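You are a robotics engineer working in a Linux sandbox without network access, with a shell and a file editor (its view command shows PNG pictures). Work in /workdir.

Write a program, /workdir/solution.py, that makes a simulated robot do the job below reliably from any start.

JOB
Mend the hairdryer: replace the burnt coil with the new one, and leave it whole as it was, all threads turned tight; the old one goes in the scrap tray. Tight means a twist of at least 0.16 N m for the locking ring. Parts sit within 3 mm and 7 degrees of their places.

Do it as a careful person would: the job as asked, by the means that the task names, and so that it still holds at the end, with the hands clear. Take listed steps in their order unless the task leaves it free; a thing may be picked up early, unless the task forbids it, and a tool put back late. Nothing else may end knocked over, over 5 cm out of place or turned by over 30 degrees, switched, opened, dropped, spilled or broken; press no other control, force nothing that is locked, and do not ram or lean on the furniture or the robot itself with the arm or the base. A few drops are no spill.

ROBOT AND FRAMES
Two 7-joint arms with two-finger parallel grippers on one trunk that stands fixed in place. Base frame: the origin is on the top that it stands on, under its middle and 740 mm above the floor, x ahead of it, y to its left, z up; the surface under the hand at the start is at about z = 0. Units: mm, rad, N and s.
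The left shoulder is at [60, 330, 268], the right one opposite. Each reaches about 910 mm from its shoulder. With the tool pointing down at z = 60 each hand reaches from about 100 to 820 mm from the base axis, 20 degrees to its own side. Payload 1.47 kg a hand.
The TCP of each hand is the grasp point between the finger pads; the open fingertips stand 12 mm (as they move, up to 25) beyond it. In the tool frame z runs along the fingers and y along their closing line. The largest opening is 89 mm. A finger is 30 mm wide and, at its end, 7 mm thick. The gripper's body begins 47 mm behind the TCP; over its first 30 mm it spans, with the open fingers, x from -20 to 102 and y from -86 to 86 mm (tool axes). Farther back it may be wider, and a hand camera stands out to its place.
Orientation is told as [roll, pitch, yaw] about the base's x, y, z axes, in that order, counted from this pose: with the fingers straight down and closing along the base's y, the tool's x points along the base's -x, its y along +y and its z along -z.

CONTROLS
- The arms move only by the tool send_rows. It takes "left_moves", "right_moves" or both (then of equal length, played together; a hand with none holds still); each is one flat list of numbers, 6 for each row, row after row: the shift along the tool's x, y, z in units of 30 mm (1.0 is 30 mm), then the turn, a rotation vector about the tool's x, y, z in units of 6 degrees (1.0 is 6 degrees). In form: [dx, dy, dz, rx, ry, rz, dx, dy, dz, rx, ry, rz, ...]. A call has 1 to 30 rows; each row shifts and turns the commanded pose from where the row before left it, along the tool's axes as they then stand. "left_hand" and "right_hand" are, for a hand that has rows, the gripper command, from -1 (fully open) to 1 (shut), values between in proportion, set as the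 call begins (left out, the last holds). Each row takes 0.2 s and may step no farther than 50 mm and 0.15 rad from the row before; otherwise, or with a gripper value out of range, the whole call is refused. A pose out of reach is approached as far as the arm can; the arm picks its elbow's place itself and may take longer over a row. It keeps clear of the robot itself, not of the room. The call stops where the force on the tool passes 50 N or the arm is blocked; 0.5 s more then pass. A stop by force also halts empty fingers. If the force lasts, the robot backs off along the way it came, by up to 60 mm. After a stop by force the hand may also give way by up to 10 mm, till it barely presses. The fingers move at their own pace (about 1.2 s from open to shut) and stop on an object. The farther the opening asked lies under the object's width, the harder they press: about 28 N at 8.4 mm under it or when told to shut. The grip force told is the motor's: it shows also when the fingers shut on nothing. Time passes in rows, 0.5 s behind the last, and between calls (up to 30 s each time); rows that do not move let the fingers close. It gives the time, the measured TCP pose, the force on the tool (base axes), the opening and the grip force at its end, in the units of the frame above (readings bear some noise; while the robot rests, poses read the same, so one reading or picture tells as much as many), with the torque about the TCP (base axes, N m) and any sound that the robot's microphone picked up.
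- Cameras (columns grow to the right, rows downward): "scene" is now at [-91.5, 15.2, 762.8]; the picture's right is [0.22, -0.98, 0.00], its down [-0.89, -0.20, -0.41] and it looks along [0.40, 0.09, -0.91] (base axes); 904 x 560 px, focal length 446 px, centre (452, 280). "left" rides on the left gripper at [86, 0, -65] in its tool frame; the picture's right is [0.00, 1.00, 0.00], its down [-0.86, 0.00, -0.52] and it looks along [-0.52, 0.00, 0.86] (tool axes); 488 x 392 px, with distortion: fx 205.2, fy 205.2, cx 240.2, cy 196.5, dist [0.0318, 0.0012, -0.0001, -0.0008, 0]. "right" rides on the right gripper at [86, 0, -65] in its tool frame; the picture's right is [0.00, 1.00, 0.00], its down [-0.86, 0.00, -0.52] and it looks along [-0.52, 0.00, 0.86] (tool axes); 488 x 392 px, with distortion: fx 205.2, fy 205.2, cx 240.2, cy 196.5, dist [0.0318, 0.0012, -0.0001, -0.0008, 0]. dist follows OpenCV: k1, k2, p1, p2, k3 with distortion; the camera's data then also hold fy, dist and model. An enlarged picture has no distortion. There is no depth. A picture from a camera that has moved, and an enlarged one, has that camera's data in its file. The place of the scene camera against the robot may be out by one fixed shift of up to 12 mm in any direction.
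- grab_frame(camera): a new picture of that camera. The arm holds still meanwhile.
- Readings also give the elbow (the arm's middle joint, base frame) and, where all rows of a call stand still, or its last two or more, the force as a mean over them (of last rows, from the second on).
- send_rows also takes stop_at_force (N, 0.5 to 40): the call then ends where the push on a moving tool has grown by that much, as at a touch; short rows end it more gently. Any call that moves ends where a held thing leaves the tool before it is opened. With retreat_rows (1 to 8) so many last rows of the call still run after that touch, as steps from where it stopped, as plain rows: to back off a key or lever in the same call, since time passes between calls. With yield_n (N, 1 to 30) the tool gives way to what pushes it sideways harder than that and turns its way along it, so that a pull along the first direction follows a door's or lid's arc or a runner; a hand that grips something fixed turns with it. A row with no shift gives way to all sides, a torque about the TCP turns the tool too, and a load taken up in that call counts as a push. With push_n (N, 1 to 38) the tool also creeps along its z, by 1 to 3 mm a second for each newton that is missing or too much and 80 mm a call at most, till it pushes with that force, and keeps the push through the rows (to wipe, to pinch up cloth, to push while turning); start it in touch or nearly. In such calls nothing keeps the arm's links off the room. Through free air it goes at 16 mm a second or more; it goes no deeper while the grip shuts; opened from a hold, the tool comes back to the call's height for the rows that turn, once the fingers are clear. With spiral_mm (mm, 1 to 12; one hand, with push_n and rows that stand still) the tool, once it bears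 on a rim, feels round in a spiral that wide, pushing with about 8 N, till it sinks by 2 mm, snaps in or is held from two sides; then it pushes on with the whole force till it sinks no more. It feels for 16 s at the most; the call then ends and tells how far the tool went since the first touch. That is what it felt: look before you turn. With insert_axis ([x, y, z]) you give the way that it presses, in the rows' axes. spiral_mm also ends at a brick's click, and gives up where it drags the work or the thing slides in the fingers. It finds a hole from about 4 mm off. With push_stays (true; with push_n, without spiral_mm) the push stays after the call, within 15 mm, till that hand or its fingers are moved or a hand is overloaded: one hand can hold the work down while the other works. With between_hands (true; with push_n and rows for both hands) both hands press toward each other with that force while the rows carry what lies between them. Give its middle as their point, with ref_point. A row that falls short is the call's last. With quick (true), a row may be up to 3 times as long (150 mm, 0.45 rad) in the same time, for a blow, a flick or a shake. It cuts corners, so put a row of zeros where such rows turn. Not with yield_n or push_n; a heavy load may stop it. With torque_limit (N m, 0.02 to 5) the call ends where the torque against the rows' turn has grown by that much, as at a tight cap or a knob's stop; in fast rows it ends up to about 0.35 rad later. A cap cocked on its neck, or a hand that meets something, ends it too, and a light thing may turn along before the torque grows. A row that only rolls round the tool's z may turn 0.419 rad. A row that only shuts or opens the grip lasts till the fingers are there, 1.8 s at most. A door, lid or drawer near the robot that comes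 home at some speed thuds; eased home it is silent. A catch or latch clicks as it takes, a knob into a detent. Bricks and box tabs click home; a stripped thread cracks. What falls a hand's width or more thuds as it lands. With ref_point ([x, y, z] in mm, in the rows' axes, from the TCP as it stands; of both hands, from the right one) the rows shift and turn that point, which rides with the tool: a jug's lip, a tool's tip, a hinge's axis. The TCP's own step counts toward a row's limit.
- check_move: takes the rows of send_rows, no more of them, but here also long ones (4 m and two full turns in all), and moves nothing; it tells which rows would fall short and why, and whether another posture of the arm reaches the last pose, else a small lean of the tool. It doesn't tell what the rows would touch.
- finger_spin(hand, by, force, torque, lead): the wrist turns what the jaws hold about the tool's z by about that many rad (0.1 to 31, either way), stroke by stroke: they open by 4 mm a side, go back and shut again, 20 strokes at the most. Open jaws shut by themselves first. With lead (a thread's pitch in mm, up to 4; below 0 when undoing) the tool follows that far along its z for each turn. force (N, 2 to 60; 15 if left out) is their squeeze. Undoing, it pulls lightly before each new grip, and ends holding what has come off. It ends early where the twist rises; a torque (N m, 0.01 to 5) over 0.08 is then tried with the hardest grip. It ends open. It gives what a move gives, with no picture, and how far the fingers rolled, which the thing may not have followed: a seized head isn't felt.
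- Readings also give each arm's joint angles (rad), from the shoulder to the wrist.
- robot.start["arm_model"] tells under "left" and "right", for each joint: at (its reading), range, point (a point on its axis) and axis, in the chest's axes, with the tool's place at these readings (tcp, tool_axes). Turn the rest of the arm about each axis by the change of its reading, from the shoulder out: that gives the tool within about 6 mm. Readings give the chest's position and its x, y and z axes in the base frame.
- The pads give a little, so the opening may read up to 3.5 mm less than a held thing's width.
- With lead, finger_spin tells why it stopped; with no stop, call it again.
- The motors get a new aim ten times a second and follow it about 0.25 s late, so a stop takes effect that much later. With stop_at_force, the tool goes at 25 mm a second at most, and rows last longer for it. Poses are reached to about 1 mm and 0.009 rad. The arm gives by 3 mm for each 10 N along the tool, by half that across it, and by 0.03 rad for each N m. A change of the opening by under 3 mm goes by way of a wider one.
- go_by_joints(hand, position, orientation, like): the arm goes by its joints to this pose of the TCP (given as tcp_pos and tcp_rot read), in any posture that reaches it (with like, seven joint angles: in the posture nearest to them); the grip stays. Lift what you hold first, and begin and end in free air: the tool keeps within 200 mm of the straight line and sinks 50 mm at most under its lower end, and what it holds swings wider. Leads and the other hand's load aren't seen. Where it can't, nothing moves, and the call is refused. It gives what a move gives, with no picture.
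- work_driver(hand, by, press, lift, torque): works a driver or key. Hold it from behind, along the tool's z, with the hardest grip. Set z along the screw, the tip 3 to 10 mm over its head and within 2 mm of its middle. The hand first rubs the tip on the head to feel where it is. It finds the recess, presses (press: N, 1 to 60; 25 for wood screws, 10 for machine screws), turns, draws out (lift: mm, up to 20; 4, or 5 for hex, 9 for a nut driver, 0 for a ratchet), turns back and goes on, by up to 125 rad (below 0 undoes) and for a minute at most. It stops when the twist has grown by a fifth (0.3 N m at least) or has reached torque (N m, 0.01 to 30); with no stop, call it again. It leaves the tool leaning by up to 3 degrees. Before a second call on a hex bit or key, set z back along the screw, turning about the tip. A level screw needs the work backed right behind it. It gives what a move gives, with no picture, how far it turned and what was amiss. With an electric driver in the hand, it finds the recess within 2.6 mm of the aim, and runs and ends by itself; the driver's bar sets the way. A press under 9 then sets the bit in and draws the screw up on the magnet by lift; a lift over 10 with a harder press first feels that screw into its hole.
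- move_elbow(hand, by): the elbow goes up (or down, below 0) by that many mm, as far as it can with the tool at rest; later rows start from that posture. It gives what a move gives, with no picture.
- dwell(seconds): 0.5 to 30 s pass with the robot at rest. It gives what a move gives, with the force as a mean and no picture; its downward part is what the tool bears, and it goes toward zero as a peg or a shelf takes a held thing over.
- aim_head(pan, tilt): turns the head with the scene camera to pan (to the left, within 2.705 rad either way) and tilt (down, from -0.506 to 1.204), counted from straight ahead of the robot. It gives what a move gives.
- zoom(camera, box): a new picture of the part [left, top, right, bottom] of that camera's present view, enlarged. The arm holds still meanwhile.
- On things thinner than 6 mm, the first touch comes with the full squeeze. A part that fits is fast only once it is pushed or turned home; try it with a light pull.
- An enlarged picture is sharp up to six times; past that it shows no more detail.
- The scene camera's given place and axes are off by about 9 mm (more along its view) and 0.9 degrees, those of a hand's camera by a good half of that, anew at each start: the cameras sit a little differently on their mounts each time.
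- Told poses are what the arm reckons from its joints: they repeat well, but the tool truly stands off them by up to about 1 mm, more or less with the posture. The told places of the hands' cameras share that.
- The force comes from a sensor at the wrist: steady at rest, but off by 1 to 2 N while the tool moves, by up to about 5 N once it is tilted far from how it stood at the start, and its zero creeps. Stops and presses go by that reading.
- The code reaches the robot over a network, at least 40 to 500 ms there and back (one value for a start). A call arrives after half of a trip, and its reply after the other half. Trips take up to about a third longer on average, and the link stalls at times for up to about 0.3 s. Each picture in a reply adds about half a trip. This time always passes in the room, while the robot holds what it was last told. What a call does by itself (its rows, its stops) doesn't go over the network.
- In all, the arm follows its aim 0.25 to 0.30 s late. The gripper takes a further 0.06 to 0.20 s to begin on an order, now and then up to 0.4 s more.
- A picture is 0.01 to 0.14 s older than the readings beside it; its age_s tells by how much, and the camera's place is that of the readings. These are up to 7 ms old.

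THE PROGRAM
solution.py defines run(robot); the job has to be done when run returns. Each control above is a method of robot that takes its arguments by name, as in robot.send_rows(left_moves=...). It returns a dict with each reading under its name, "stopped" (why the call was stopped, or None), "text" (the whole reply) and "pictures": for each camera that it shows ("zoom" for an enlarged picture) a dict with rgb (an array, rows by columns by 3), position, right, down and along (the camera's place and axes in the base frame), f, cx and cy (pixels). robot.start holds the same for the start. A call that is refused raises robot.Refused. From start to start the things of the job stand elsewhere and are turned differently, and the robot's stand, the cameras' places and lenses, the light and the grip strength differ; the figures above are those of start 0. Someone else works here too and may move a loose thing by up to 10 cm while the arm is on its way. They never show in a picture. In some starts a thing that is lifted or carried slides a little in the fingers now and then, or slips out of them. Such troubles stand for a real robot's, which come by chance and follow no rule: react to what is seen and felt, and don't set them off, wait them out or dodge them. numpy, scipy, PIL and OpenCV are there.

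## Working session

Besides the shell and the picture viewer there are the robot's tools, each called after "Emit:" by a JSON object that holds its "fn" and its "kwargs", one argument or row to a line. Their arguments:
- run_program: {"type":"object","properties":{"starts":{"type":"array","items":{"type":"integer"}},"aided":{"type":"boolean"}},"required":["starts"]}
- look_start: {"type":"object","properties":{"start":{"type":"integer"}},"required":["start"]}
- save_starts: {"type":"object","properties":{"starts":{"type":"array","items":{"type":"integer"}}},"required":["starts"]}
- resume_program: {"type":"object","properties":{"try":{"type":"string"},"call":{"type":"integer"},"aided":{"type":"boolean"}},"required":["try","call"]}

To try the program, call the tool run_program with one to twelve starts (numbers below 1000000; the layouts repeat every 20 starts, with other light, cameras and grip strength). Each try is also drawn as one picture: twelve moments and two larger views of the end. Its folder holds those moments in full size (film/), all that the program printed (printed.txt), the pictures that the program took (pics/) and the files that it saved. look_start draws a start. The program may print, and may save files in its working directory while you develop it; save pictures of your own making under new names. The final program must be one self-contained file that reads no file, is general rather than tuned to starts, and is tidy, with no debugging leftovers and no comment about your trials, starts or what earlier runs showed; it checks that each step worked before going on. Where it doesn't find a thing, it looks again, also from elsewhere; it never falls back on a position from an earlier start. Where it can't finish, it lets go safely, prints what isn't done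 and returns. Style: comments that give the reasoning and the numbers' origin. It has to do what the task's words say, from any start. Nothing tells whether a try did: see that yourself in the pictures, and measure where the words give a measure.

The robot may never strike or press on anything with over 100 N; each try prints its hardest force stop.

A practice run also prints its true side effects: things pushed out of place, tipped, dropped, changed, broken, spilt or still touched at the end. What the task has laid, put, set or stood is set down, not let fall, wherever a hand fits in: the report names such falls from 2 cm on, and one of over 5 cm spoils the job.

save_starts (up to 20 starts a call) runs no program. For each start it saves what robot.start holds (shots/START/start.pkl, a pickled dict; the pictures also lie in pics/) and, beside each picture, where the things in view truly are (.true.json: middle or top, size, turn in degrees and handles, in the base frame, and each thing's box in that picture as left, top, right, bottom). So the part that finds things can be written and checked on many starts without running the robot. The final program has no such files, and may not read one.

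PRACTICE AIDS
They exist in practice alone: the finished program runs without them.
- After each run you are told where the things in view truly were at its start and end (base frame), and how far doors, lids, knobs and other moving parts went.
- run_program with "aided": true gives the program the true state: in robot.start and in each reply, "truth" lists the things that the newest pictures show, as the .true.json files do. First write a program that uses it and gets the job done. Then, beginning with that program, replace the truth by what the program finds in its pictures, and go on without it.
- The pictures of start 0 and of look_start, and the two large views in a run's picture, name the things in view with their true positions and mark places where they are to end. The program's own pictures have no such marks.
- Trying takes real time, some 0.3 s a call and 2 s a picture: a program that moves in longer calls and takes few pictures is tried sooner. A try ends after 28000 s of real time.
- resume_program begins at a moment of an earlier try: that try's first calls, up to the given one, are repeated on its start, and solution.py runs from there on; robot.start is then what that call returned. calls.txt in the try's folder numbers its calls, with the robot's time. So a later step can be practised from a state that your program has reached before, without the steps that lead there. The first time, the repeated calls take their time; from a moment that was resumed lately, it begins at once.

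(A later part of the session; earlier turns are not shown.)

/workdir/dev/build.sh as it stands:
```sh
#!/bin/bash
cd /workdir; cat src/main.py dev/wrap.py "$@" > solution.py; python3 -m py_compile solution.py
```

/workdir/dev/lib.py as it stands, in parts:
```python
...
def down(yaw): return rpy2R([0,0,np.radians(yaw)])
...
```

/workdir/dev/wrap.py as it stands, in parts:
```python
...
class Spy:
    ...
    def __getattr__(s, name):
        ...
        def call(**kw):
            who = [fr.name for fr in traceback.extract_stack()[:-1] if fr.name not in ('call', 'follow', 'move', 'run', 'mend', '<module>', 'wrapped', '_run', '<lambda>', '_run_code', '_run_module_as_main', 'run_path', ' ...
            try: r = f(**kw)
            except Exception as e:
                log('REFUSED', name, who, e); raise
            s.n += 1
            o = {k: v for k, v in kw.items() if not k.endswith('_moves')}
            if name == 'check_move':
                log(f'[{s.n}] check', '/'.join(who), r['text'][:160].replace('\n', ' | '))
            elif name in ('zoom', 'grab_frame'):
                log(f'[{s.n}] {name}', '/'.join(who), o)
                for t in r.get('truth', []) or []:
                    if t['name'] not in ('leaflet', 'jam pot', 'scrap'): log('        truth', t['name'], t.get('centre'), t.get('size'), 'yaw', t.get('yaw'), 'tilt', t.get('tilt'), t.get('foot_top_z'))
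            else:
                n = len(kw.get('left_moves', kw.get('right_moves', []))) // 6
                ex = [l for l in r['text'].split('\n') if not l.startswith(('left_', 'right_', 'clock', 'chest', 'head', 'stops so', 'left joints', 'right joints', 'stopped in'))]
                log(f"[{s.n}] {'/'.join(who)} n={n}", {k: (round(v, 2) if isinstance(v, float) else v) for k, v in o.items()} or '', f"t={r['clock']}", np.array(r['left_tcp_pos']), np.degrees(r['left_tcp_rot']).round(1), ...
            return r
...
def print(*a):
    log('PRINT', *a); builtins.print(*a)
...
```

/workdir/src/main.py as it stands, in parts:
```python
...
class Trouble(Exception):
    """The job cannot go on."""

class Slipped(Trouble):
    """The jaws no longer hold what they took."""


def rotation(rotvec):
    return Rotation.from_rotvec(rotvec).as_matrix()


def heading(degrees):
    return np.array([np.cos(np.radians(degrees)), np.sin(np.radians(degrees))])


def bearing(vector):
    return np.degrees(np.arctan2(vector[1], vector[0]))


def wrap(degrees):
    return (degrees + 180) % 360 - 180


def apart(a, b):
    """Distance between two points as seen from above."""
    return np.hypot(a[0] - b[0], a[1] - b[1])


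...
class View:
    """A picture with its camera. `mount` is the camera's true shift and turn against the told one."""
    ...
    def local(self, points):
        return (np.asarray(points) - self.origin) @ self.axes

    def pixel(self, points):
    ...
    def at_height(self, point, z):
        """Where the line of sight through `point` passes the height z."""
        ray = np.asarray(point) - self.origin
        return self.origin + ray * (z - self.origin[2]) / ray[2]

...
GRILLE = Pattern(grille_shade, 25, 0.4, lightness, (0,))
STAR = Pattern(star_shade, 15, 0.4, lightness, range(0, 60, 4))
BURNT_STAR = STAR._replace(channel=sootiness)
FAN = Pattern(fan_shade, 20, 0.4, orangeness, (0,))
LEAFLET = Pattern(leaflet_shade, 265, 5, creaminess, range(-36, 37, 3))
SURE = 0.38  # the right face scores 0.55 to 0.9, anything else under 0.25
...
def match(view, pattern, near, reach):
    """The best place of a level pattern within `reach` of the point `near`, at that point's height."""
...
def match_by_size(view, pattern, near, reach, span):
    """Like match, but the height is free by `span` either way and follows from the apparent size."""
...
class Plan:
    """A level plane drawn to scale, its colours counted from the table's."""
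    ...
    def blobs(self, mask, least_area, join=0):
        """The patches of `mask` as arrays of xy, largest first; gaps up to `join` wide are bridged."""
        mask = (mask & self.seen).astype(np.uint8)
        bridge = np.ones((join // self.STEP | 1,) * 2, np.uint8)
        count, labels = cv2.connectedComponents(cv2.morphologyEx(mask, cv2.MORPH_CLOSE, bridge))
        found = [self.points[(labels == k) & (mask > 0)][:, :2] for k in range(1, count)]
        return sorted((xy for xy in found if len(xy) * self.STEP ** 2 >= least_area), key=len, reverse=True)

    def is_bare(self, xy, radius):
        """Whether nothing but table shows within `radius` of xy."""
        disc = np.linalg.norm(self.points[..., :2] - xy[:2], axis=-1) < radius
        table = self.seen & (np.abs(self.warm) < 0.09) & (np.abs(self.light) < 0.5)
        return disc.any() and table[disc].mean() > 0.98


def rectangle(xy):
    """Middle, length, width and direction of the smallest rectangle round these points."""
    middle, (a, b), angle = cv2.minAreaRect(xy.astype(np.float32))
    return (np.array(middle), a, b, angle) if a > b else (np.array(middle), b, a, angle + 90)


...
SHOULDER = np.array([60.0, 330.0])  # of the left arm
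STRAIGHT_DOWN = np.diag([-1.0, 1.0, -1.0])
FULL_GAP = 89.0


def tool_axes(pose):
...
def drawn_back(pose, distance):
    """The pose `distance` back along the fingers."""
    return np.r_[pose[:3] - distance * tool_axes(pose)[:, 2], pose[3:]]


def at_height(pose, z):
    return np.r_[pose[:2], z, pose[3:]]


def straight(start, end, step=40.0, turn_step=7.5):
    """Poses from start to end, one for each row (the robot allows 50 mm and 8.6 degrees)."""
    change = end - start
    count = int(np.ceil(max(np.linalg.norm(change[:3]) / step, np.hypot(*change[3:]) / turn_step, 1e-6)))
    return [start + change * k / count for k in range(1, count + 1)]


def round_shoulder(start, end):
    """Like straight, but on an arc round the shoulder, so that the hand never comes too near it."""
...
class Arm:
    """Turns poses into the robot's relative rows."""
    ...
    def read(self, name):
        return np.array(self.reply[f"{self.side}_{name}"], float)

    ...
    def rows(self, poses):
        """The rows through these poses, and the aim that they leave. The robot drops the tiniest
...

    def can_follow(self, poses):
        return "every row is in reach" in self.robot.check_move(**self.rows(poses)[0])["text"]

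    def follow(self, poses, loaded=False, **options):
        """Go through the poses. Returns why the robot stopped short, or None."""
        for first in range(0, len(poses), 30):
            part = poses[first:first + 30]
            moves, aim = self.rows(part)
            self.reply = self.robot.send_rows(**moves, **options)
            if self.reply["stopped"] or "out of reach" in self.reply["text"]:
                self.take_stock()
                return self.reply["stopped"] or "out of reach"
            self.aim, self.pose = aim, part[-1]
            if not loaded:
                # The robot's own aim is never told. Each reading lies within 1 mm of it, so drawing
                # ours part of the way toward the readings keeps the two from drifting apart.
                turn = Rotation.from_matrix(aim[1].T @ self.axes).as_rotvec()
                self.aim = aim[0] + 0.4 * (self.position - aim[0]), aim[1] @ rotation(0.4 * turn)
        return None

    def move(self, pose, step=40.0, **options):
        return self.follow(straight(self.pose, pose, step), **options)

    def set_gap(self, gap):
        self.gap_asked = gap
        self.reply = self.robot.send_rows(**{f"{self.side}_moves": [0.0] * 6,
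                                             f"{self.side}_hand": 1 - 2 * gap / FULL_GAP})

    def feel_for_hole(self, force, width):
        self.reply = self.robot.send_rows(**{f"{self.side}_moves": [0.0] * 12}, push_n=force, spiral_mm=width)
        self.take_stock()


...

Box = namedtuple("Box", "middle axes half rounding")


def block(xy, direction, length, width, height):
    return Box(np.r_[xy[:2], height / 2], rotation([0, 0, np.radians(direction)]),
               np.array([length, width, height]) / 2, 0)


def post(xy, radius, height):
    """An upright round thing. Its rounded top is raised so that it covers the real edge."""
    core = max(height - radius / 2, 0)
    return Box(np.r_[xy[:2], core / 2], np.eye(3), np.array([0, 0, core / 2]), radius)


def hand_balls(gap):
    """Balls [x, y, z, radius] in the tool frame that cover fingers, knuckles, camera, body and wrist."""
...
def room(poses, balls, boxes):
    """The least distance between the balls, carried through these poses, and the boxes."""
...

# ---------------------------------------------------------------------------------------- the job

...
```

View /workdir/pics/m.png

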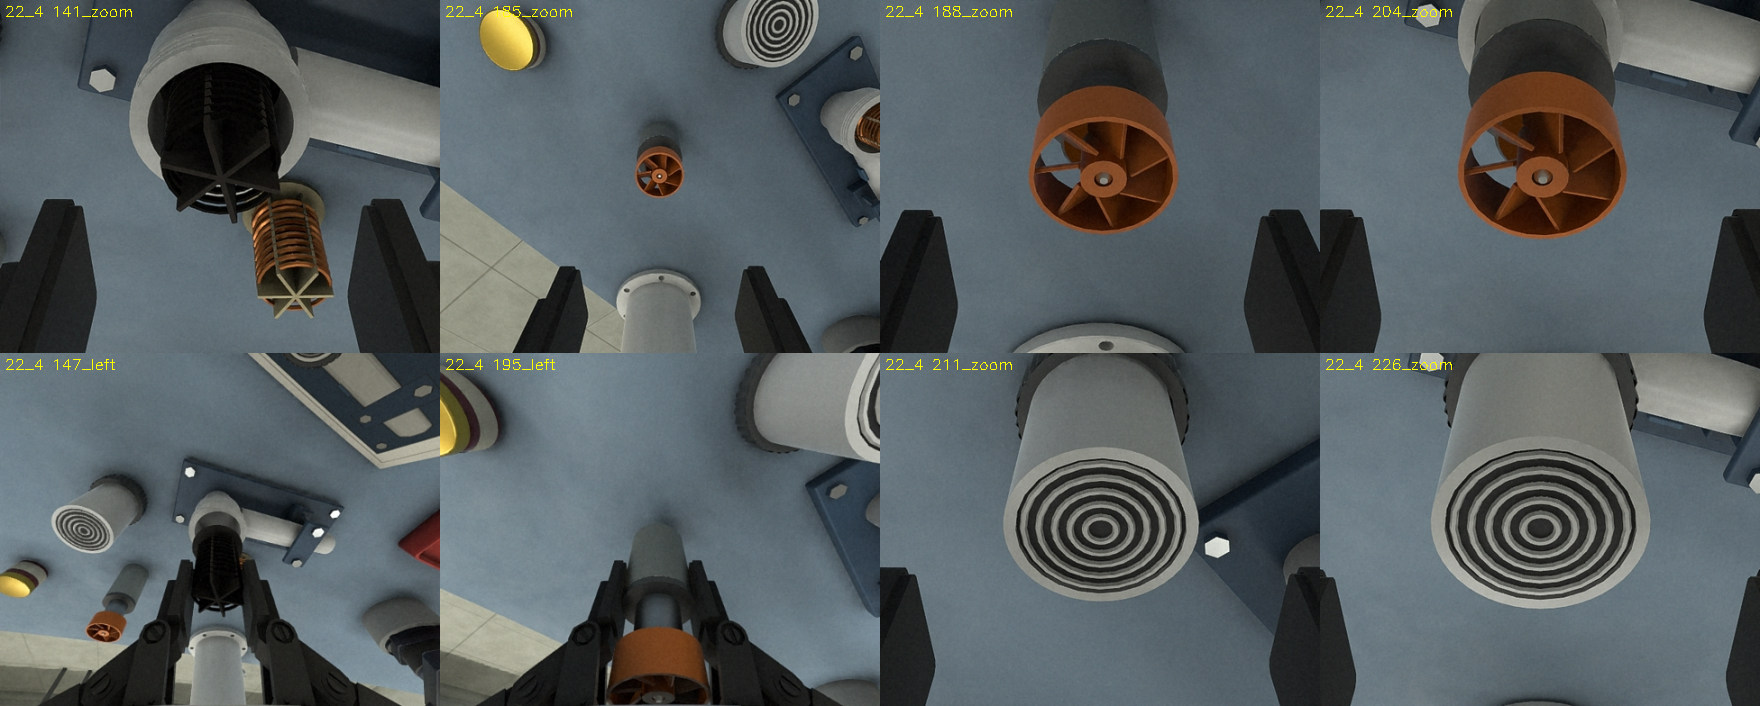

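```bash
cd /workdir && cp src/main.py dev/main_v22.py && python3 - <<'E'
s=open('src/main.py').read()
head=s[:s.index('# ---------------------------------------------------------------------------------------- the job')]
head=head.replace('''class Slipped(Trouble):
    """The jaws no longer hold what they took."""
''','''class Mishap(Trouble):
    """A part is not where it should be; taking it up again may put that right."""
''')
head=head.replace('''    def can_follow(self, poses):
        return "every row is in reach" in self.robot.check_move(**self.rows(poses)[0])["text"]
''','''    def can_follow(self, poses):
        thinned = poses[::-((len(poses) + 29) // 30)][::-1]  # a check takes 30 rows, but also long ones
        return "every row is in reach" in self.robot.check_move(**self.rows(thinned)[0])["text"]
''')
head=head.replace('''                return self.reply["stopped"] or "out of reach"
''','''                return self.reply["stopped"] or OUT_OF_REACH
''').replace('''or "out of reach" in self.reply["text"]''','''or OUT_OF_REACH in self.reply["text"]''').replace('''FULL_GAP = 89.0
''','''FULL_GAP = 89.0
OUT_OF_REACH = "out of reach"
''')
job='''# ---------------------------------------------------------------------------------------- the bench

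# The parts' own measures. top: height of the patterned face over the foot. width: where it is gripped.
# radius: the largest. hold: the TCP's height over the foot, which keeps the fingertips just off the
# dryer's rim. seat: the foot's height in the dryer. hang: how far something hangs below the foot when it
# is lifted. slide: how far it can slide down the fingers and still be held. period: of its symmetry.
Part = namedtuple("Part", "name pattern top width radius hold seat hang slide period")
SHELL = Part("rear shell", GRILLE, 78, 50, 31, 65, 75, 10, 30, 360)  # the loose ring hangs on its flange
STACK = Part("motor stack", FAN, 96, 41, 21, 58, 49, 0, 22, 360)  # held by shield and motor flange at once
OLD_COIL = Part("burnt coil", BURNT_STAR, 54, 33, 21, 59, 45, 0, 20, 60)
NEW_COIL = Part("new coil", STAR, 54, 33, 21, 59, 45, 0, 20, 60)
FAN_WIDTH = 38

RIM = 75  # height of the front shell's rim
TRAY_LENGTH, TRAY_WIDTH, TRAY_FLOOR, TRAY_RIM = 130, 110, 4, 30
WORK_AREA = np.array([300.0, 180.0, 0.0]), 480  # middle and reach of the table before the robot
RIGHT_REST = np.array([270.0, -250.0, 480.0, -20.0, 0.0])  # high up, before its own shoulder
LOOKOUT = np.array([370.0, 400.0, 350.0, 225.0, 0.0])  # here the left arm hides least from the head
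SECOND_LOOKOUT = np.array([420.0, 120.0, 390.0, 150.0, 0.0])  # and from here it hides other places
HEAD_TILT = 1.145
CLOSE, FAR = 46, 140  # the TCP's height over a part for a close look and for a first one


class Bench:
    """Knows what stands where, and takes the left hand about without touching any of it."""

    def __init__(self, robot):
        self.robot = robot
        self.arm = Arm(robot, "left")
        self.arm_at_start = self.arm.position, self.arm.axes
        self.mounts = {"scene": np.zeros(6), "left": np.zeros(6)}
        self.head_view = self.table = None  # the head camera's latest picture, and the plan drawn from it
        self.axis = None  # xy of the dryer
        self.handle = None  # the direction of its handle
        self.leaflet, self.bystanders = [], []  # boxes
        self.tray = None  # middle, length, width, direction
        self.feet = {}  # where each part stands
        self.facing = {}  # which way its pattern lay when it was last seen
        self.held = None

    # ------------------------------------------------------------------ pictures

    def picture(self, camera):
        return View(self.robot.grab_frame(camera=camera)["pictures"][camera], self.mounts[camera])

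    def zoom(self, camera, point, reach):
        """An enlarged picture that shows `reach` mm round the point."""
        whole = self.head_view if camera == "scene" else self.hand_view()
        half = np.clip(reach * whole.focal[1] / whole.local(point)[2], whole.size[1] / 12, whole.size[1] / 2)
        half = half * whole.size / whole.size[1]
        middle = np.clip(whole.pixel(point), half, whole.size - half)
        box = np.r_[middle - half, middle + half].round().astype(int).tolist()
        return View(self.robot.zoom(camera=camera, box=box)["pictures"]["zoom"], self.mounts[camera])

    def hand_view(self):
        """The hand camera as it stands now, without taking a picture."""
        picture = dict(self.robot.start["pictures"]["left"])
        position, axes = self.arm_at_start
        turn = self.arm.axes @ axes.T
        picture["position"] = self.arm.position + turn @ (picture["position"] - position)
        picture.update({key: turn @ picture[key] for key in ("right", "down", "along")})
        return View(picture, self.mounts["left"])

    def head_looks(self):
        """Take fresh pictures of the table for as long as the caller asks, each from elsewhere."""
        for lookout, pan in ((LOOKOUT, 0.22), (SECOND_LOOKOUT, 0.65), (LOOKOUT, -0.25)):
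            self.travel(lookout)
            self.robot.aim_head(pan=pan, tilt=HEAD_TILT)
            self.head_view = self.picture("scene")
            self.table = Plan(self.head_view, *WORK_AREA)
            yield self.head_view

    # ------------------------------------------------------------------ finding things

    def survey(self):
        right = Arm(self.robot, "right")
        right.pose[3] = wrap(right.pose[3])
        for arm, pose in ((right, RIGHT_REST), (self.arm, LOOKOUT)):
            stop = arm.move(at_height(arm.pose, max(arm.pose[2], LOOKOUT[2]))) or arm.move(pose)
            if stop:
                raise Trouble(f"the {arm.side} arm cannot get out of the head camera's way: {stop}")
        if not any(self.find_dryer() and self.calibrate() for _ in self.head_looks()):
            raise Trouble("the dryer is not in sight")
        self.look_round()
        if self.tray is None:
            self.find_tray(self.axis)
        if NEW_COIL not in self.feet:
            self.find(NEW_COIL, [np.r_[self.axis + 150 * heading(self.handle + 180), 0]])

    def find_dryer(self):
        """The fixture's plate is the only thing bluer than the table, but for its print on the leaflet."""
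        plates = self.table.blobs((self.table.warm < -0.05) & (self.table.light < -0.3), 1500, join=24)
        for plate in plates[:4]:
            middle, _, _, direction = rectangle(plate)
            near = np.r_[middle, SHELL.seat + SHELL.top]
            hit = match_by_size(self.zoom("scene", near, 150), GRILLE, near, 130, 25)
            if hit.score > SURE:
                self.axis = self.head_view.at_height(hit.point, near[2])[:2]
                self.handle = direction + 180 * (heading(direction) @ (middle - self.axis) < 0)
                return True
        return False

    def calibrate(self):
        """Find the hand camera's mount and the dryer's axis together, from the grille at its known
        height: seen from opposite sides the mount's error changes sign, and its size gives the range."""
        top = np.r_[self.axis, SHELL.seat + SHELL.top]
        outward = bearing(self.axis - SHOULDER)
        sightings = []
        for height, yaw, reach in ((FAR, 80, 45), (CLOSE, 80, 20), (CLOSE, 260, 25)):
            self.travel(np.r_[top[:2], top[2] + height, outward + yaw, 0])
            view = self.zoom("left", top, reach + 30)
            hit = match_by_size(view, GRILLE, top, reach, 20)
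            if hit.score < SURE:
                return False
            sightings.append((view.picture, view.local(hit.point)))
            top = np.r_[hit.point[:2], top[2]]

        def misfit(guess):
            errors = [guess[:3] / 5, guess[3:6] / 0.01]  # the mount is told to be off by about this much
            for picture, seen in sightings:
                due = View(picture, guess[:6]).local(np.r_[guess[6:], top[2]])
                errors += [(seen[:2] * due[2] / seen[2] - due[:2]) / 0.3, [(seen[2] / due[2] - 1) / 0.01]]
            return np.concatenate(errors)

        fit = least_squares(misfit, np.r_[np.zeros(6), top[:2]])
        if fit.cost > 25:  # about ten times what these errors should add up to
            return False
        # The head camera saw the same grille: its miss there holds for the rest of the table too.
        self.mounts["scene"][:3] = np.r_[fit.x[6:] - self.axis, 0] @ self.head_view.axes
        self.mounts["left"], self.axis = fit.x[:6], fit.x[6:]
        self.feet.update({part: np.r_[self.axis, part.seat] for part in (SHELL, STACK, OLD_COIL)})
        return True

    def look_round(self):
        """Note with the head camera what stands round the closed dryer; someone may have moved it."""
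        view = next(self.head_looks())
        facing = [angle + round(self.handle) + 90 for angle in LEAFLET.angles]  # it stands along the fixture
        edge = match(view, LEAFLET._replace(angles=facing), np.r_[self.axis, 0], 350)
        if edge.score > SURE:
            # Its front rises by 265 over a depth of 97; the box is the slab behind that face.
            axes = rotation([0, 0, np.radians(edge.angle)]) @ rotation([0, np.radians(20), 0])
            self.leaflet = [Box(edge.point + axes @ [40, 0, 141], axes, np.array([40, 215, 141]), 0)]
        self.tray = tray_in(view, *WORK_AREA) or self.tray
        self.bystanders = []
        for middle in small_warm_things(view):
            near = np.r_[middle, NEW_COIL.top]
            hit = match(self.zoom("scene", near, 60), STAR, near, 30)
            if hit.score > SURE:
                self.feet[NEW_COIL] = np.r_[hit.point[:2], 0]
            else:
                self.bystanders.append(post(middle, 25, 45))

    def find_tray(self, near):
        """Look at the tray from above, till it is found right under the hand."""
        def places():
            yield near
            for view in self.head_looks():
                tray = tray_in(view, *WORK_AREA)
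                if tray:
                    yield tray[0]
            yield from round_about(near, 200)

        for place in places():
            for _ in range(4):
                tray = self.hover(place, 220) and tray_in(self.picture("left"), place, 220)
                if not tray:
                    break
                self.tray = tray
                if apart(tray[0], place) < 30:
                    return
                place = tray[0]
        raise Trouble("the scrap tray is not in sight")

    def in_tray(self, foot):
        middle, length, width, direction = self.tray
        along, across = (abs((foot[:2] - middle) @ heading(direction + turn)) for turn in (0, 90))
        return along < length / 2 - 15 and across < width / 2 - 15

    def look_for(self, part, foot, reach):
        """Look with the hand camera for the part's top, and note where it stands."""
        top = foot + [0, 0, part.top]
        hit = match(self.zoom("left", top, reach + 25), part.pattern, top, reach)
        return self.is_part(part, hit) and self.note(part, np.r_[hit.point[:2], foot[2]], hit.angle)

    def note(self, part, foot, angle):
        self.feet[part], self.facing[part] = foot, angle
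        return True

    def is_part(self, part, hit):
        """The two coils have the same star, so a hit on the other one's place does not count."""
        twin = {NEW_COIL: OLD_COIL, OLD_COIL: NEW_COIL}.get(part)
        return hit.score > SURE and (twin not in self.feet or apart(hit.point, self.feet[twin]) > 30)

    def scan_for(self, part):
        """Search the table for the part with enlarged pictures of the head camera."""
        for x in (150, 370, 590):
            for y in (200, 420, -20):
                near = np.array([x, y, part.top], float)
                hit = match(self.zoom("scene", near, 150), part.pattern, near, 115)
                if self.is_part(part, hit):
                    yield np.r_[hit.point[:2], 0]

    def find(self, part, likely):
        """Find the part from above: at the likely places, else anywhere on the table."""
        def places():
            yield from likely
            for _ in self.head_looks():
                yield from self.scan_for(part)
            yield from (np.r_[xy, 0] for xy in round_about(likely[-1], 160))

        for foot in places():
            height, reach = (CLOSE, 8) if foot[2] == part.seat else (FAR, 115)
            if self.hover(foot, foot[2] + part.top + height) and self.look_for(part, foot, reach):
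                return
        raise Trouble(f"the {part.name} is not to be seen standing anywhere")

    # ------------------------------------------------------------------ getting about

    def in_dryer(self, part):
        return bool(self.feet[part][2] == part.seat)

    def dryer_height(self, but=None):
        return max([RIM] + [part.seat + part.top for part in self.feet
                            if part not in (but, self.held) and self.in_dryer(part)])

    def loose_things(self, but=None):
        boxes = [post(foot, part.radius, foot[2] + part.top) for part, foot in self.feet.items()
                 if part not in (but, self.held) and not self.in_dryer(part)]
        if self.tray:
            middle, length, width, direction = self.tray
            boxes.append(block(middle, direction, length, width, TRAY_RIM))
        return boxes + self.leaflet + self.bystanders

    def obstacles(self, but=None):
        if not self.feet:
            return []
        fixture = block(self.axis + 95 * heading(self.handle), self.handle, 140, 70, 66)
        head_post = block(np.array([5, 0]), 0, 110, 70, 135)
        return self.loose_things(but) + [post(self.axis, 28, self.dryer_height(but)), fixture, head_post]

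    def route(self, pose):
        """The way there through free air: straight up, across as low as is safe, and down."""
        arm, part = self.arm, self.held
        balls = hand_balls(arm.gap)
        if part:
            drop = np.arange(part.hold + part.hang + part.slide - part.radius - 10, -1, -15)
            balls = np.vstack([balls, [(0, 0, z, part.radius) for z in drop]])
        boxes = self.obstacles()
        for z in max(arm.pose[2], pose[2]) + np.arange(0, 250, 10):
            across = round_shoulder(at_height(arm.pose, z), at_height(pose, z))
            if room(across, balls, boxes) > CLEARANCE:
                break
        path = straight(arm.pose, at_height(arm.pose, z), 25) if z > arm.pose[2] + 1 else []
        return path + across + (straight(across[-1], pose, 25) if z > pose[2] + 1 else [])

    def check_hold(self):
        if self.held and abs(self.arm.gap - self.held.width) > 2.5:
            raise Mishap(f"the {self.held.name} slipped from the fingers")

    def travel(self, pose):
        stop = self.arm.follow(self.route(pose))
        self.check_hold()
        if stop:
            raise Trouble(f"the arm stopped on its way: {stop}")

    def hover(self, xy, z):
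        """Bring the hand, fingers down, over xy or as near as the shoulder lets it come."""
        outward = bearing(xy[:2] - SHOULDER)
        for extra in (0, 50, 100):
            place = SHOULDER + (max(apart(xy, SHOULDER), 200) + extra) * heading(outward)
            for twist in (0, -45, 45, -90, 90):
                pose = np.r_[place, z, outward + 180 + twist, 0]
                if (room([pose], hand_balls(self.arm.gap), self.obstacles()) > CLEARANCE
                        and self.arm.can_follow(self.route(pose))):
                    self.travel(pose)
                    return True
        return False

    def choose_grip(self, part, foot, leans, best_yaw=None):
        """A pose that holds the part standing at `foot`, in reach and with room round the hand."""
        middle = bearing(foot[:2] - SHOULDER) + 180  # of the wrist's range
        balls = hand_balls(part.width + 24)
        boxes = self.loose_things(part) if foot[2] == part.seat else self.obstacles(part)
        options = []
        for lean in leans:
            for yaw in (middle if best_yaw is None else best_yaw) + np.arange(-360, 361, 15):
                if abs(yaw - middle) <= 125:
                    pose = np.r_[foot[:2], foot[2] + part.hold, yaw, lean]
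                    space = room([pose, drawn_back(pose, 50)], balls, boxes)
                    as_wished = best_yaw is not None and round(yaw - best_yaw) % part.period == 0
                    options.append((min(space, 25) + 10 * as_wished - abs(yaw - middle) / 30 - lean, pose))
        for _, pose in sorted(options, key=lambda option: -option[0]):
            if self.arm.can_follow(self.route(pose)):
                return pose
        raise Trouble(f"the hand cannot reach the place of the {part.name}")

    def free_spot(self, part):
        """The nearest bare place on the table with room for the hand round it."""
        spots = [np.r_[self.axis + distance * heading(self.handle + 180 + side), 0]
                 for distance in range(120, 300, 20) for side in sorted(range(-120, 121, 15), key=abs)]
        probe = np.zeros((1, 4))
        for spot in spots:
            if (230 < apart(spot, SHOULDER) < 600 and self.table.is_bare(spot, 40)
                    and room([np.r_[spot[:2], 30, 0, 0]], probe, self.obstacles(part)) > 85):
                return spot
        raise Trouble(f"there is no free place for the {part.name}")


def round_about(xy, distance):
    return [xy[:2] + distance * heading(direction) for direction in range(0, 360, 60)]


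def tray_in(view, near, reach):
    """The scrap tray is the one large red rectangle."""
    plan = Plan(view, np.r_[near[:2], TRAY_RIM], reach)
    for blob in plan.blobs(plan.red > 0.5, 6000, join=9):
        tray = rectangle(blob)
        if abs(tray[1] - TRAY_LENGTH) < 25 and abs(tray[2] - TRAY_WIDTH) < 25:
            return tray
    return None


def small_warm_things(view):
    """Middles of copper, gold or orange things of a coil's size that stand on bare table."""
    plan = Plan(view, WORK_AREA[0] + [0, 0, NEW_COIL.top / 2], WORK_AREA[1])
    for blob in plan.blobs(plan.warm > 0.45, 400, join=9):
        distance = np.linalg.norm(plan.points[..., :2] - blob.mean(axis=0), axis=-1)
        around = plan.warm[(distance > 40) & (distance < 55)]
        if len(blob) * plan.STEP ** 2 < 5000 and (around < 0.1).mean() > 0.3:
            yield blob.mean(axis=0)


# ---------------------------------------------------------------------------------------- the ring

class Ring:
    """Turns the locking ring stroke by stroke.

    It lies too deep under the shell's top to be gripped from above. Leaning by 52 degrees, the palm
    just clears the shell and the camera the table, and the whole hand swings round the dryer's axis.
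    """
    WIDTH, LEAN, GRIP_HEIGHT = 62, 52, 75
    THREAD, PITCH = 3 * 360, 3.0  # three turns from tight to free
    TIGHT = 0.4  # well over the 0.16 that is asked: the wrist's reading is only good to about 0.1

    def __init__(self, bench):
        self.bench, self.arm = bench, bench.arm
        self.undone = 0  # degrees from tight
        self.low = self.high = None  # the sides, seen from the axis, between which the hand swings

    @property
    def side(self):
        return self.arm.pose[3] - 180

    def pose(self, side, undone):
        rise = np.clip(undone, 0, self.THREAD) / 360 * self.PITCH * 0.9  # lags a little: never pulls
        grip = np.r_[self.bench.axis, self.GRIP_HEIGHT + rise, side + 180, self.LEAN]
        return drawn_back(grip, 9)  # the pads' middle is 9 ahead of the TCP

    def arc(self, start, end, holding=False, step=7.0):
        sides = np.linspace(start, end, max(int(np.ceil(abs(end - start) / step)), 1) + 1)[1:]
        return [self.pose(side, self.undone + holding * (side - start)) for side in sides]

    def over_dryer(self, side):
        return np.r_[self.bench.axis, SHELL.seat + SHELL.top + CLOSE, side + 180, 0]

    def take_stance(self):
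        """Choose the arc for the strokes and put the open jaws round the ring."""
        bench, arm = self.bench, self.arm
        runs = [[]]
        # Within 65 degrees of the side opposite the handle the fingers keep off handle and switch.
        for side in wrap(bench.handle + 180) + np.arange(-65, 66, 5):
            pose = self.pose(side, 0)
            if room([pose, drawn_back(pose, 60)], hand_balls(self.WIDTH + 14), bench.loose_things()) > CLEARANCE:
                runs[-1].append(side)
            else:
                runs.append([])
        sides = max(runs, key=len)
        arm.set_gap(self.WIDTH + 14)
        for high in sides[:5:-2]:
            self.low, self.high = max(sides[0], high - 90), high
            middle = (self.low + high) / 2
            grip = self.pose(middle, self.undone)
            # The elbow may settle otherwise in the real strokes, so the check goes 8 degrees farther.
            strokes = self.arc(middle, high + 8, step=15) + self.arc(high + 8, self.low, step=15)
            if arm.can_follow([drawn_back(grip, 130), grip] + strokes):
                bench.travel(self.over_dryer(middle))
                if (arm.move(drawn_back(grip, 130)) or arm.move(drawn_back(grip, 40))
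                        or arm.move(grip, step=5, stop_at_force=10)):
                    raise Trouble("something is in the way to the ring")
                return
        raise Trouble("there is no room to turn the ring")

    def swing(self, end, holding=False, step=7.0, **options):
        """Swing to that side. Where the arm's reach ends first, the arc is cut short for good."""
        start = self.side
        stop = self.arm.follow(self.arc(start, end, holding, step), loaded=holding, **options)
        self.undone += holding * (self.side - start)
        if stop != OUT_OF_REACH:
            return stop
        self.low, self.high = (self.low, self.side - 8) if end > start else (self.side + 8, self.high)
        if self.high - self.low < 20:
            raise Trouble("the arm cannot swing round the ring")
        return None

    def open_and_swing(self, side):
        if self.arm.gap_asked < self.WIDTH:
            self.arm.set_gap(self.WIDTH + 12)
        if self.swing(side):
            raise Trouble("the open hand meets something beside the ring")

    def close(self, squeeze=6):
        """6 mm under the width gives about 17 N: the fingers slip before they could harm the thread."""
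        self.arm.set_gap(self.WIDTH - squeeze)
        if abs(self.arm.gap - self.WIDTH + 1.5) > 2.5:
            raise Trouble("the jaws do not get hold of the ring")

    def leave(self):
        arm = self.arm
        self.open_and_swing((self.low + self.high) / 2)
        clear = self.over_dryer(self.side) + [0, 0, 20, 0, 0]
        if arm.move(drawn_back(arm.pose, 130), step=25) or arm.move(clear):
            raise Trouble("the hand cannot get away from the ring")

    def is_free(self):
        """Pull the gripped ring up by 3 mm. On its thread it stays and the arm gives instead."""
        arm = self.arm
        pose, height, force = arm.pose, arm.position[2], arm.read("wrist_force")[2]
        arm.move(pose + [0, 0, 3, 0, 0], loaded=True)
        free = arm.position[2] - height > 1.5 and force - arm.read("wrist_force")[2] < 3.5
        arm.move(pose, loaded=True)
        return free

    def turn_out(self):
        while self.undone < self.THREAD + 720:
            self.open_and_swing(self.low)
            self.close()
            stop = self.swing(self.high, holding=True)
            if stop:
                raise Trouble(f"the ring does not turn: {stop}")
            if self.undone >= self.THREAD and self.is_free():
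                self.undone = self.THREAD
                return
        raise Trouble("the ring does not come off")

    def twist(self):
        """The torque on the hand about the dryer's axis."""
        (x, y), force = (self.arm.position[:2] - self.bench.axis) / 1000, self.arm.read("wrist_force")
        return self.arm.read("ft_torque")[2] + x * force[1] - y * force[0]

    def twist_home(self):
        """Creep on by single degrees and read the twist at rest; returns it once the ring is tight.
        A stop by torque comes late and jerks the hand back, so it cannot serve as the last word."""
        self.open_and_swing((self.low + self.high) / 2 + 15)
        zero = self.twist()
        self.close(7)
        for _ in range(30):
            self.swing(self.side - 1, holding=True)
            if self.twist() - zero > self.TIGHT:
                return self.twist() - zero
        return None

    def turn_in(self):
        while self.undone > -360:
            self.open_and_swing(self.high)
            self.close()
            step = 7.0 if self.undone > self.high - self.low + 60 else 3.0  # slowly toward the end
            twist = self.swing(self.low, True, step, torque_limit=0.3) and self.twist_home()
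            if twist:
                return twist
        return None

    def undo(self):
        self.take_stance()
        self.turn_out()
        self.leave()

    def do_up(self):
        self.take_stance()
        for _ in range(2):
            twist = self.turn_in()
            if twist is None:
                break
            if self.undone < 120:  # 1 mm of travel; if it is fast any earlier, the thread has crossed
                self.leave()
                return twist
            self.turn_out()
        raise Trouble("the ring does not run home on its thread")


# ---------------------------------------------------------------------------------------- the job

class Job:
    def __init__(self, robot):
        self.bench = Bench(robot)
        self.arm = self.bench.arm
        self.ring = Ring(self.bench)
        self.turned = dict.fromkeys((SHELL, STACK, OLD_COIL, NEW_COIL), 0)  # against its way in the dryer
        self.old_facing = 0  # how the burnt coil's plates stood
        self.taken_at = None  # the grip with which the held part was taken

    def steps(self):
        bench = self.bench
        return [("look over the bench", bench.survey),
                ("undo the locking ring", self.ring.undo),
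                ("take off the rear shell", lambda: bench.look_round() or self.set_aside(SHELL)),
                ("take out fan, motor and heat shield", lambda: self.set_aside(STACK)),
                ("put the burnt coil in the scrap tray", self.scrap_coil),
                ("fit the new coil", lambda: self.fit(NEW_COIL)),
                ("put back heat shield, motor and fan", lambda: self.fit(STACK)),
                ("put on the rear shell", lambda: self.fit(SHELL)),
                ("tighten the locking ring", self.close_up)]

    def set_aside(self, part):
        self.transfer(part, lambda: self.bench.free_spot(part))

    def fit(self, part):
        self.transfer(part, lambda: np.r_[self.bench.axis, part.seat])

    def scrap_coil(self):
        bench = self.bench

        def tray_middle():
            bench.find_tray(bench.tray[0])
            return np.r_[bench.tray[0], TRAY_FLOOR]

        for _ in range(3):  # the tray may be moved while the hand comes down
            self.transfer(OLD_COIL, tray_middle)
            tray_middle()
            bench.find(OLD_COIL, [bench.feet[OLD_COIL]])
            if bench.in_tray(bench.feet[OLD_COIL]):
                return
        raise Trouble("the burnt coil does not end up in the tray")

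    def close_up(self):
        bench = self.bench
        bench.look_round()
        twist = self.ring.do_up()
        if not self.stands_at(SHELL, np.r_[bench.axis, SHELL.seat]):
            raise Trouble("the rear shell does not sit right under the ring")
        print(f"The locking ring took a twist of {twist:.2f} N m.")
        bench.travel(LOOKOUT)

    def transfer(self, part, destination):
        likely = [self.bench.feet[part]]
        for _ in range(4):
            try:
                grip = self.pick(part, likely)
                if grip[4]:  # a slanting grip only serves to get it out of a tight place
                    self.put(part, self.bench.free_spot(part))
                    self.pick(part, [self.bench.feet[part]])
                return self.put(part, destination())
            except Mishap as mishap:
                print(f"Once more: {mishap}.")
                likely = self.recover(part)
        raise Trouble(f"the {part.name} cannot be brought to its place")

    def line_up(self, part, likely):
        """Find the part with the hand camera; returns the grip on it, with the hand before it."""
        bench = self.bench
        for _ in range(4):  # it may be moved while the hand comes down
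            bench.find(part, likely)
            foot = bench.feet[part]
            grip = bench.choose_grip(part, foot, (0, 30, 45))
            bench.travel(drawn_back(grip, part.top - part.hold + CLOSE))
            if bench.look_for(part, foot, 20):
                return np.r_[bench.feet[part][:2], grip[2:]]
            likely = [foot]
        raise Trouble(f"the {part.name} does not stay in sight")

    def pick(self, part, likely):
        bench, arm = self.bench, self.arm
        arm.set_gap(part.width + 24)
        grip = self.line_up(part, likely)
        before = drawn_back(grip, part.top - part.hold + CLOSE - 8)
        blocked = arm.move(before) or arm.move(grip, step=5, stop_at_force=5)
        if not blocked:
            arm.set_gap(part.width - 11)  # the full squeeze
        if blocked or abs(arm.gap - part.width) > 2.5:
            arm.set_gap(part.width + 24)
            arm.move(before, step=15)
            raise Mishap(f"the jaws did not get hold of the {part.name}")
        inside = bench.in_dryer(part)
        if part is OLD_COIL and inside:
            self.old_facing = bench.facing[part]
        if part is NEW_COIL:
            self.turned[part] = bench.facing[part] - self.old_facing
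        bench.held, self.taken_at = part, grip
        clear = at_height(grip, inside * bench.dryer_height() + part.hang + part.slide + part.hold)
        # Should the stack slip, the jaws close on its loose fan: short lifts keep that on its shaft.
        for pose in straight(grip, clear, 12 if part is STACK else 200):
            stop = arm.move(pose, step=5, stop_at_force=12)
            bench.check_hold()
            if stop:
                self.lower_and_open(grip[2])
                raise Mishap(f"the {part.name} caught on its way up")
        return grip

    def put(self, part, foot):
        bench, arm = self.bench, self.arm
        inside = foot[2] == part.seat
        as_it_was = self.taken_at[3] - self.turned[part] if inside else None
        grip = bench.choose_grip(part, foot, [self.taken_at[4]], as_it_was)
        below = bench.dryer_height() if inside else foot[2]
        bench.travel(at_height(grip, below + part.hang + part.slide + part.hold + 3))
        for _ in range(4):
            arm.move(at_height(arm.pose, grip[2] - 4), step=3, stop_at_force=4)
            bench.check_hold()
            # Whatever could be in the way is higher than a slide in the fingers can make it seem.
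            if arm.position[2] < grip[2] + part.slide:
                break
            if not inside:
                bench.bystanders.append(post(foot, 25, 60))
                return self.put(part, bench.free_spot(part))
            arm.feel_for_hole(6, 4)
        else:
            self.put(part, bench.free_spot(part))
            raise Mishap(f"the {part.name} did not go in")
        arm.set_gap(part.width + 24)
        bench.held, bench.feet[part] = None, foot
        self.turned[part] += grip[3] - self.taken_at[3]
        arm.move(drawn_back(grip, part.top - part.hold + CLOSE), step=15)
        if not self.stands_at(part, foot):
            raise Mishap(f"the {part.name} does not stand as it was put")
        return None

    def stands_at(self, part, foot):
        """The camera looks at a slant, so a part that sits too high seems to be off its place too."""
        allowed = 3 if foot[2] == part.seat else 15
        return self.bench.look_for(part, foot, 20) and apart(self.bench.feet[part], foot) < allowed

    def lower_and_open(self, lowest):
        """Set down what the jaws hold on whatever is under it, and draw the hand off."""
        arm = self.arm
        arm.move(at_height(arm.pose, lowest - 4), step=3, stop_at_force=4)
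        arm.set_gap(min(arm.gap + 24, FULL_GAP))
        self.bench.held = None
        arm.move(drawn_back(arm.pose, 70), step=15)

    def recover(self, part):
        """Empty the hand after a mishap; returns the places where the part is likely to be."""
        bench, arm = self.bench, self.arm
        over_dryer = apart(arm.pose, bench.axis) < 8
        below = np.r_[bench.axis, part.seat] if over_dryer else np.r_[arm.pose[:2], 0]
        if bench.held and arm.gap > arm.gap_asked + 3:  # the jaws closed on a thinner piece of it
            if part is STACK and over_dryer:
                arm.move(at_height(arm.pose, part.seat + part.hold), step=3, stop_at_force=4)
                arm.feel_for_hole(4, 2)  # the fan has to be over its shaft before it is let go
            self.lower_and_open(below[2] + part.hold)
        bench.held = None
        arm.set_gap(part.width + 24)
        return [below, bench.feet[part]] if over_dryer else [bench.feet[part], below]

    def let_go(self):
        """Leave nothing in the hand and the hand clear, however far the job has come."""
        bench, arm = self.bench, self.arm
        if bench.held:
            try:
                self.put(bench.held, bench.free_spot(bench.held))
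            except Trouble:
                if bench.held:
                    self.lower_and_open(bench.held.hold)
        arm.set_gap(min(arm.gap + 14, FULL_GAP))
        if arm.pose[2] < 200:
            arm.move(drawn_back(arm.pose, 130), step=10, stop_at_force=15)


def run(robot):
    job = Job(robot)
    steps = job.steps()
    try:
        while steps:
            steps[0][1]()
            steps.pop(0)
        print("The hairdryer is mended, and the burnt coil is in the scrap tray.")
    except (Trouble, robot.Refused) as trouble:
        print(f"Stopped: {trouble}.")
        print("Not done: " + "; ".join(name for name, _ in steps) + ".")
        try:
            job.let_go()
        except (Trouble, robot.Refused) as further:
            print(f"The hand could not be drawn clear: {further}.")
'''
head=head.replace('''Box = namedtuple("Box", "middle axes half rounding")
''','''CLEARANCE = 12  # covers the head camera's error about where things stand
Box = namedtuple("Box", "middle axes half rounding")
''')
open('src/main.py','w').write(head+job)
E
dev/build.sh; awk 'length>118' src/main.py
```

```text
(no output)
```

```bash
cd /workdir && python3 - <<'E'
s=open('src/main.py').read()
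s=s.replace('''    def lower_and_open(self, lowest):
        """Set down what the jaws hold on whatever is under it, and draw the hand off."""
        arm = self.arm
        arm.move(at_height(arm.pose, lowest - 4), step=3, stop_at_force=4)
''','''    def lower_and_open(self):
        """Set down what the jaws hold on whatever is under it, and draw the hand off."""
        arm = self.arm
        arm.move(at_height(arm.pose, 25), step=3, stop_at_force=4)  # there the fingertips reach the table
''').replace('self.lower_and_open(grip[2])','self.lower_and_open()').replace('self.lower_and_open(below[2] + part.hold)','self.lower_and_open()').replace('self.lower_and_open(bench.held.hold)','self.lower_and_open()')
open('src/main.py','w').write(s)
w=open('dev/wrap.py').read()
w=w.replace("'run', 'mend',","'run', 'mend', '<genexpr>', 'transfer',")
open('dev/wrap.py','w').write(w)
E
dev/build.sh
```

```text
(no output)
```

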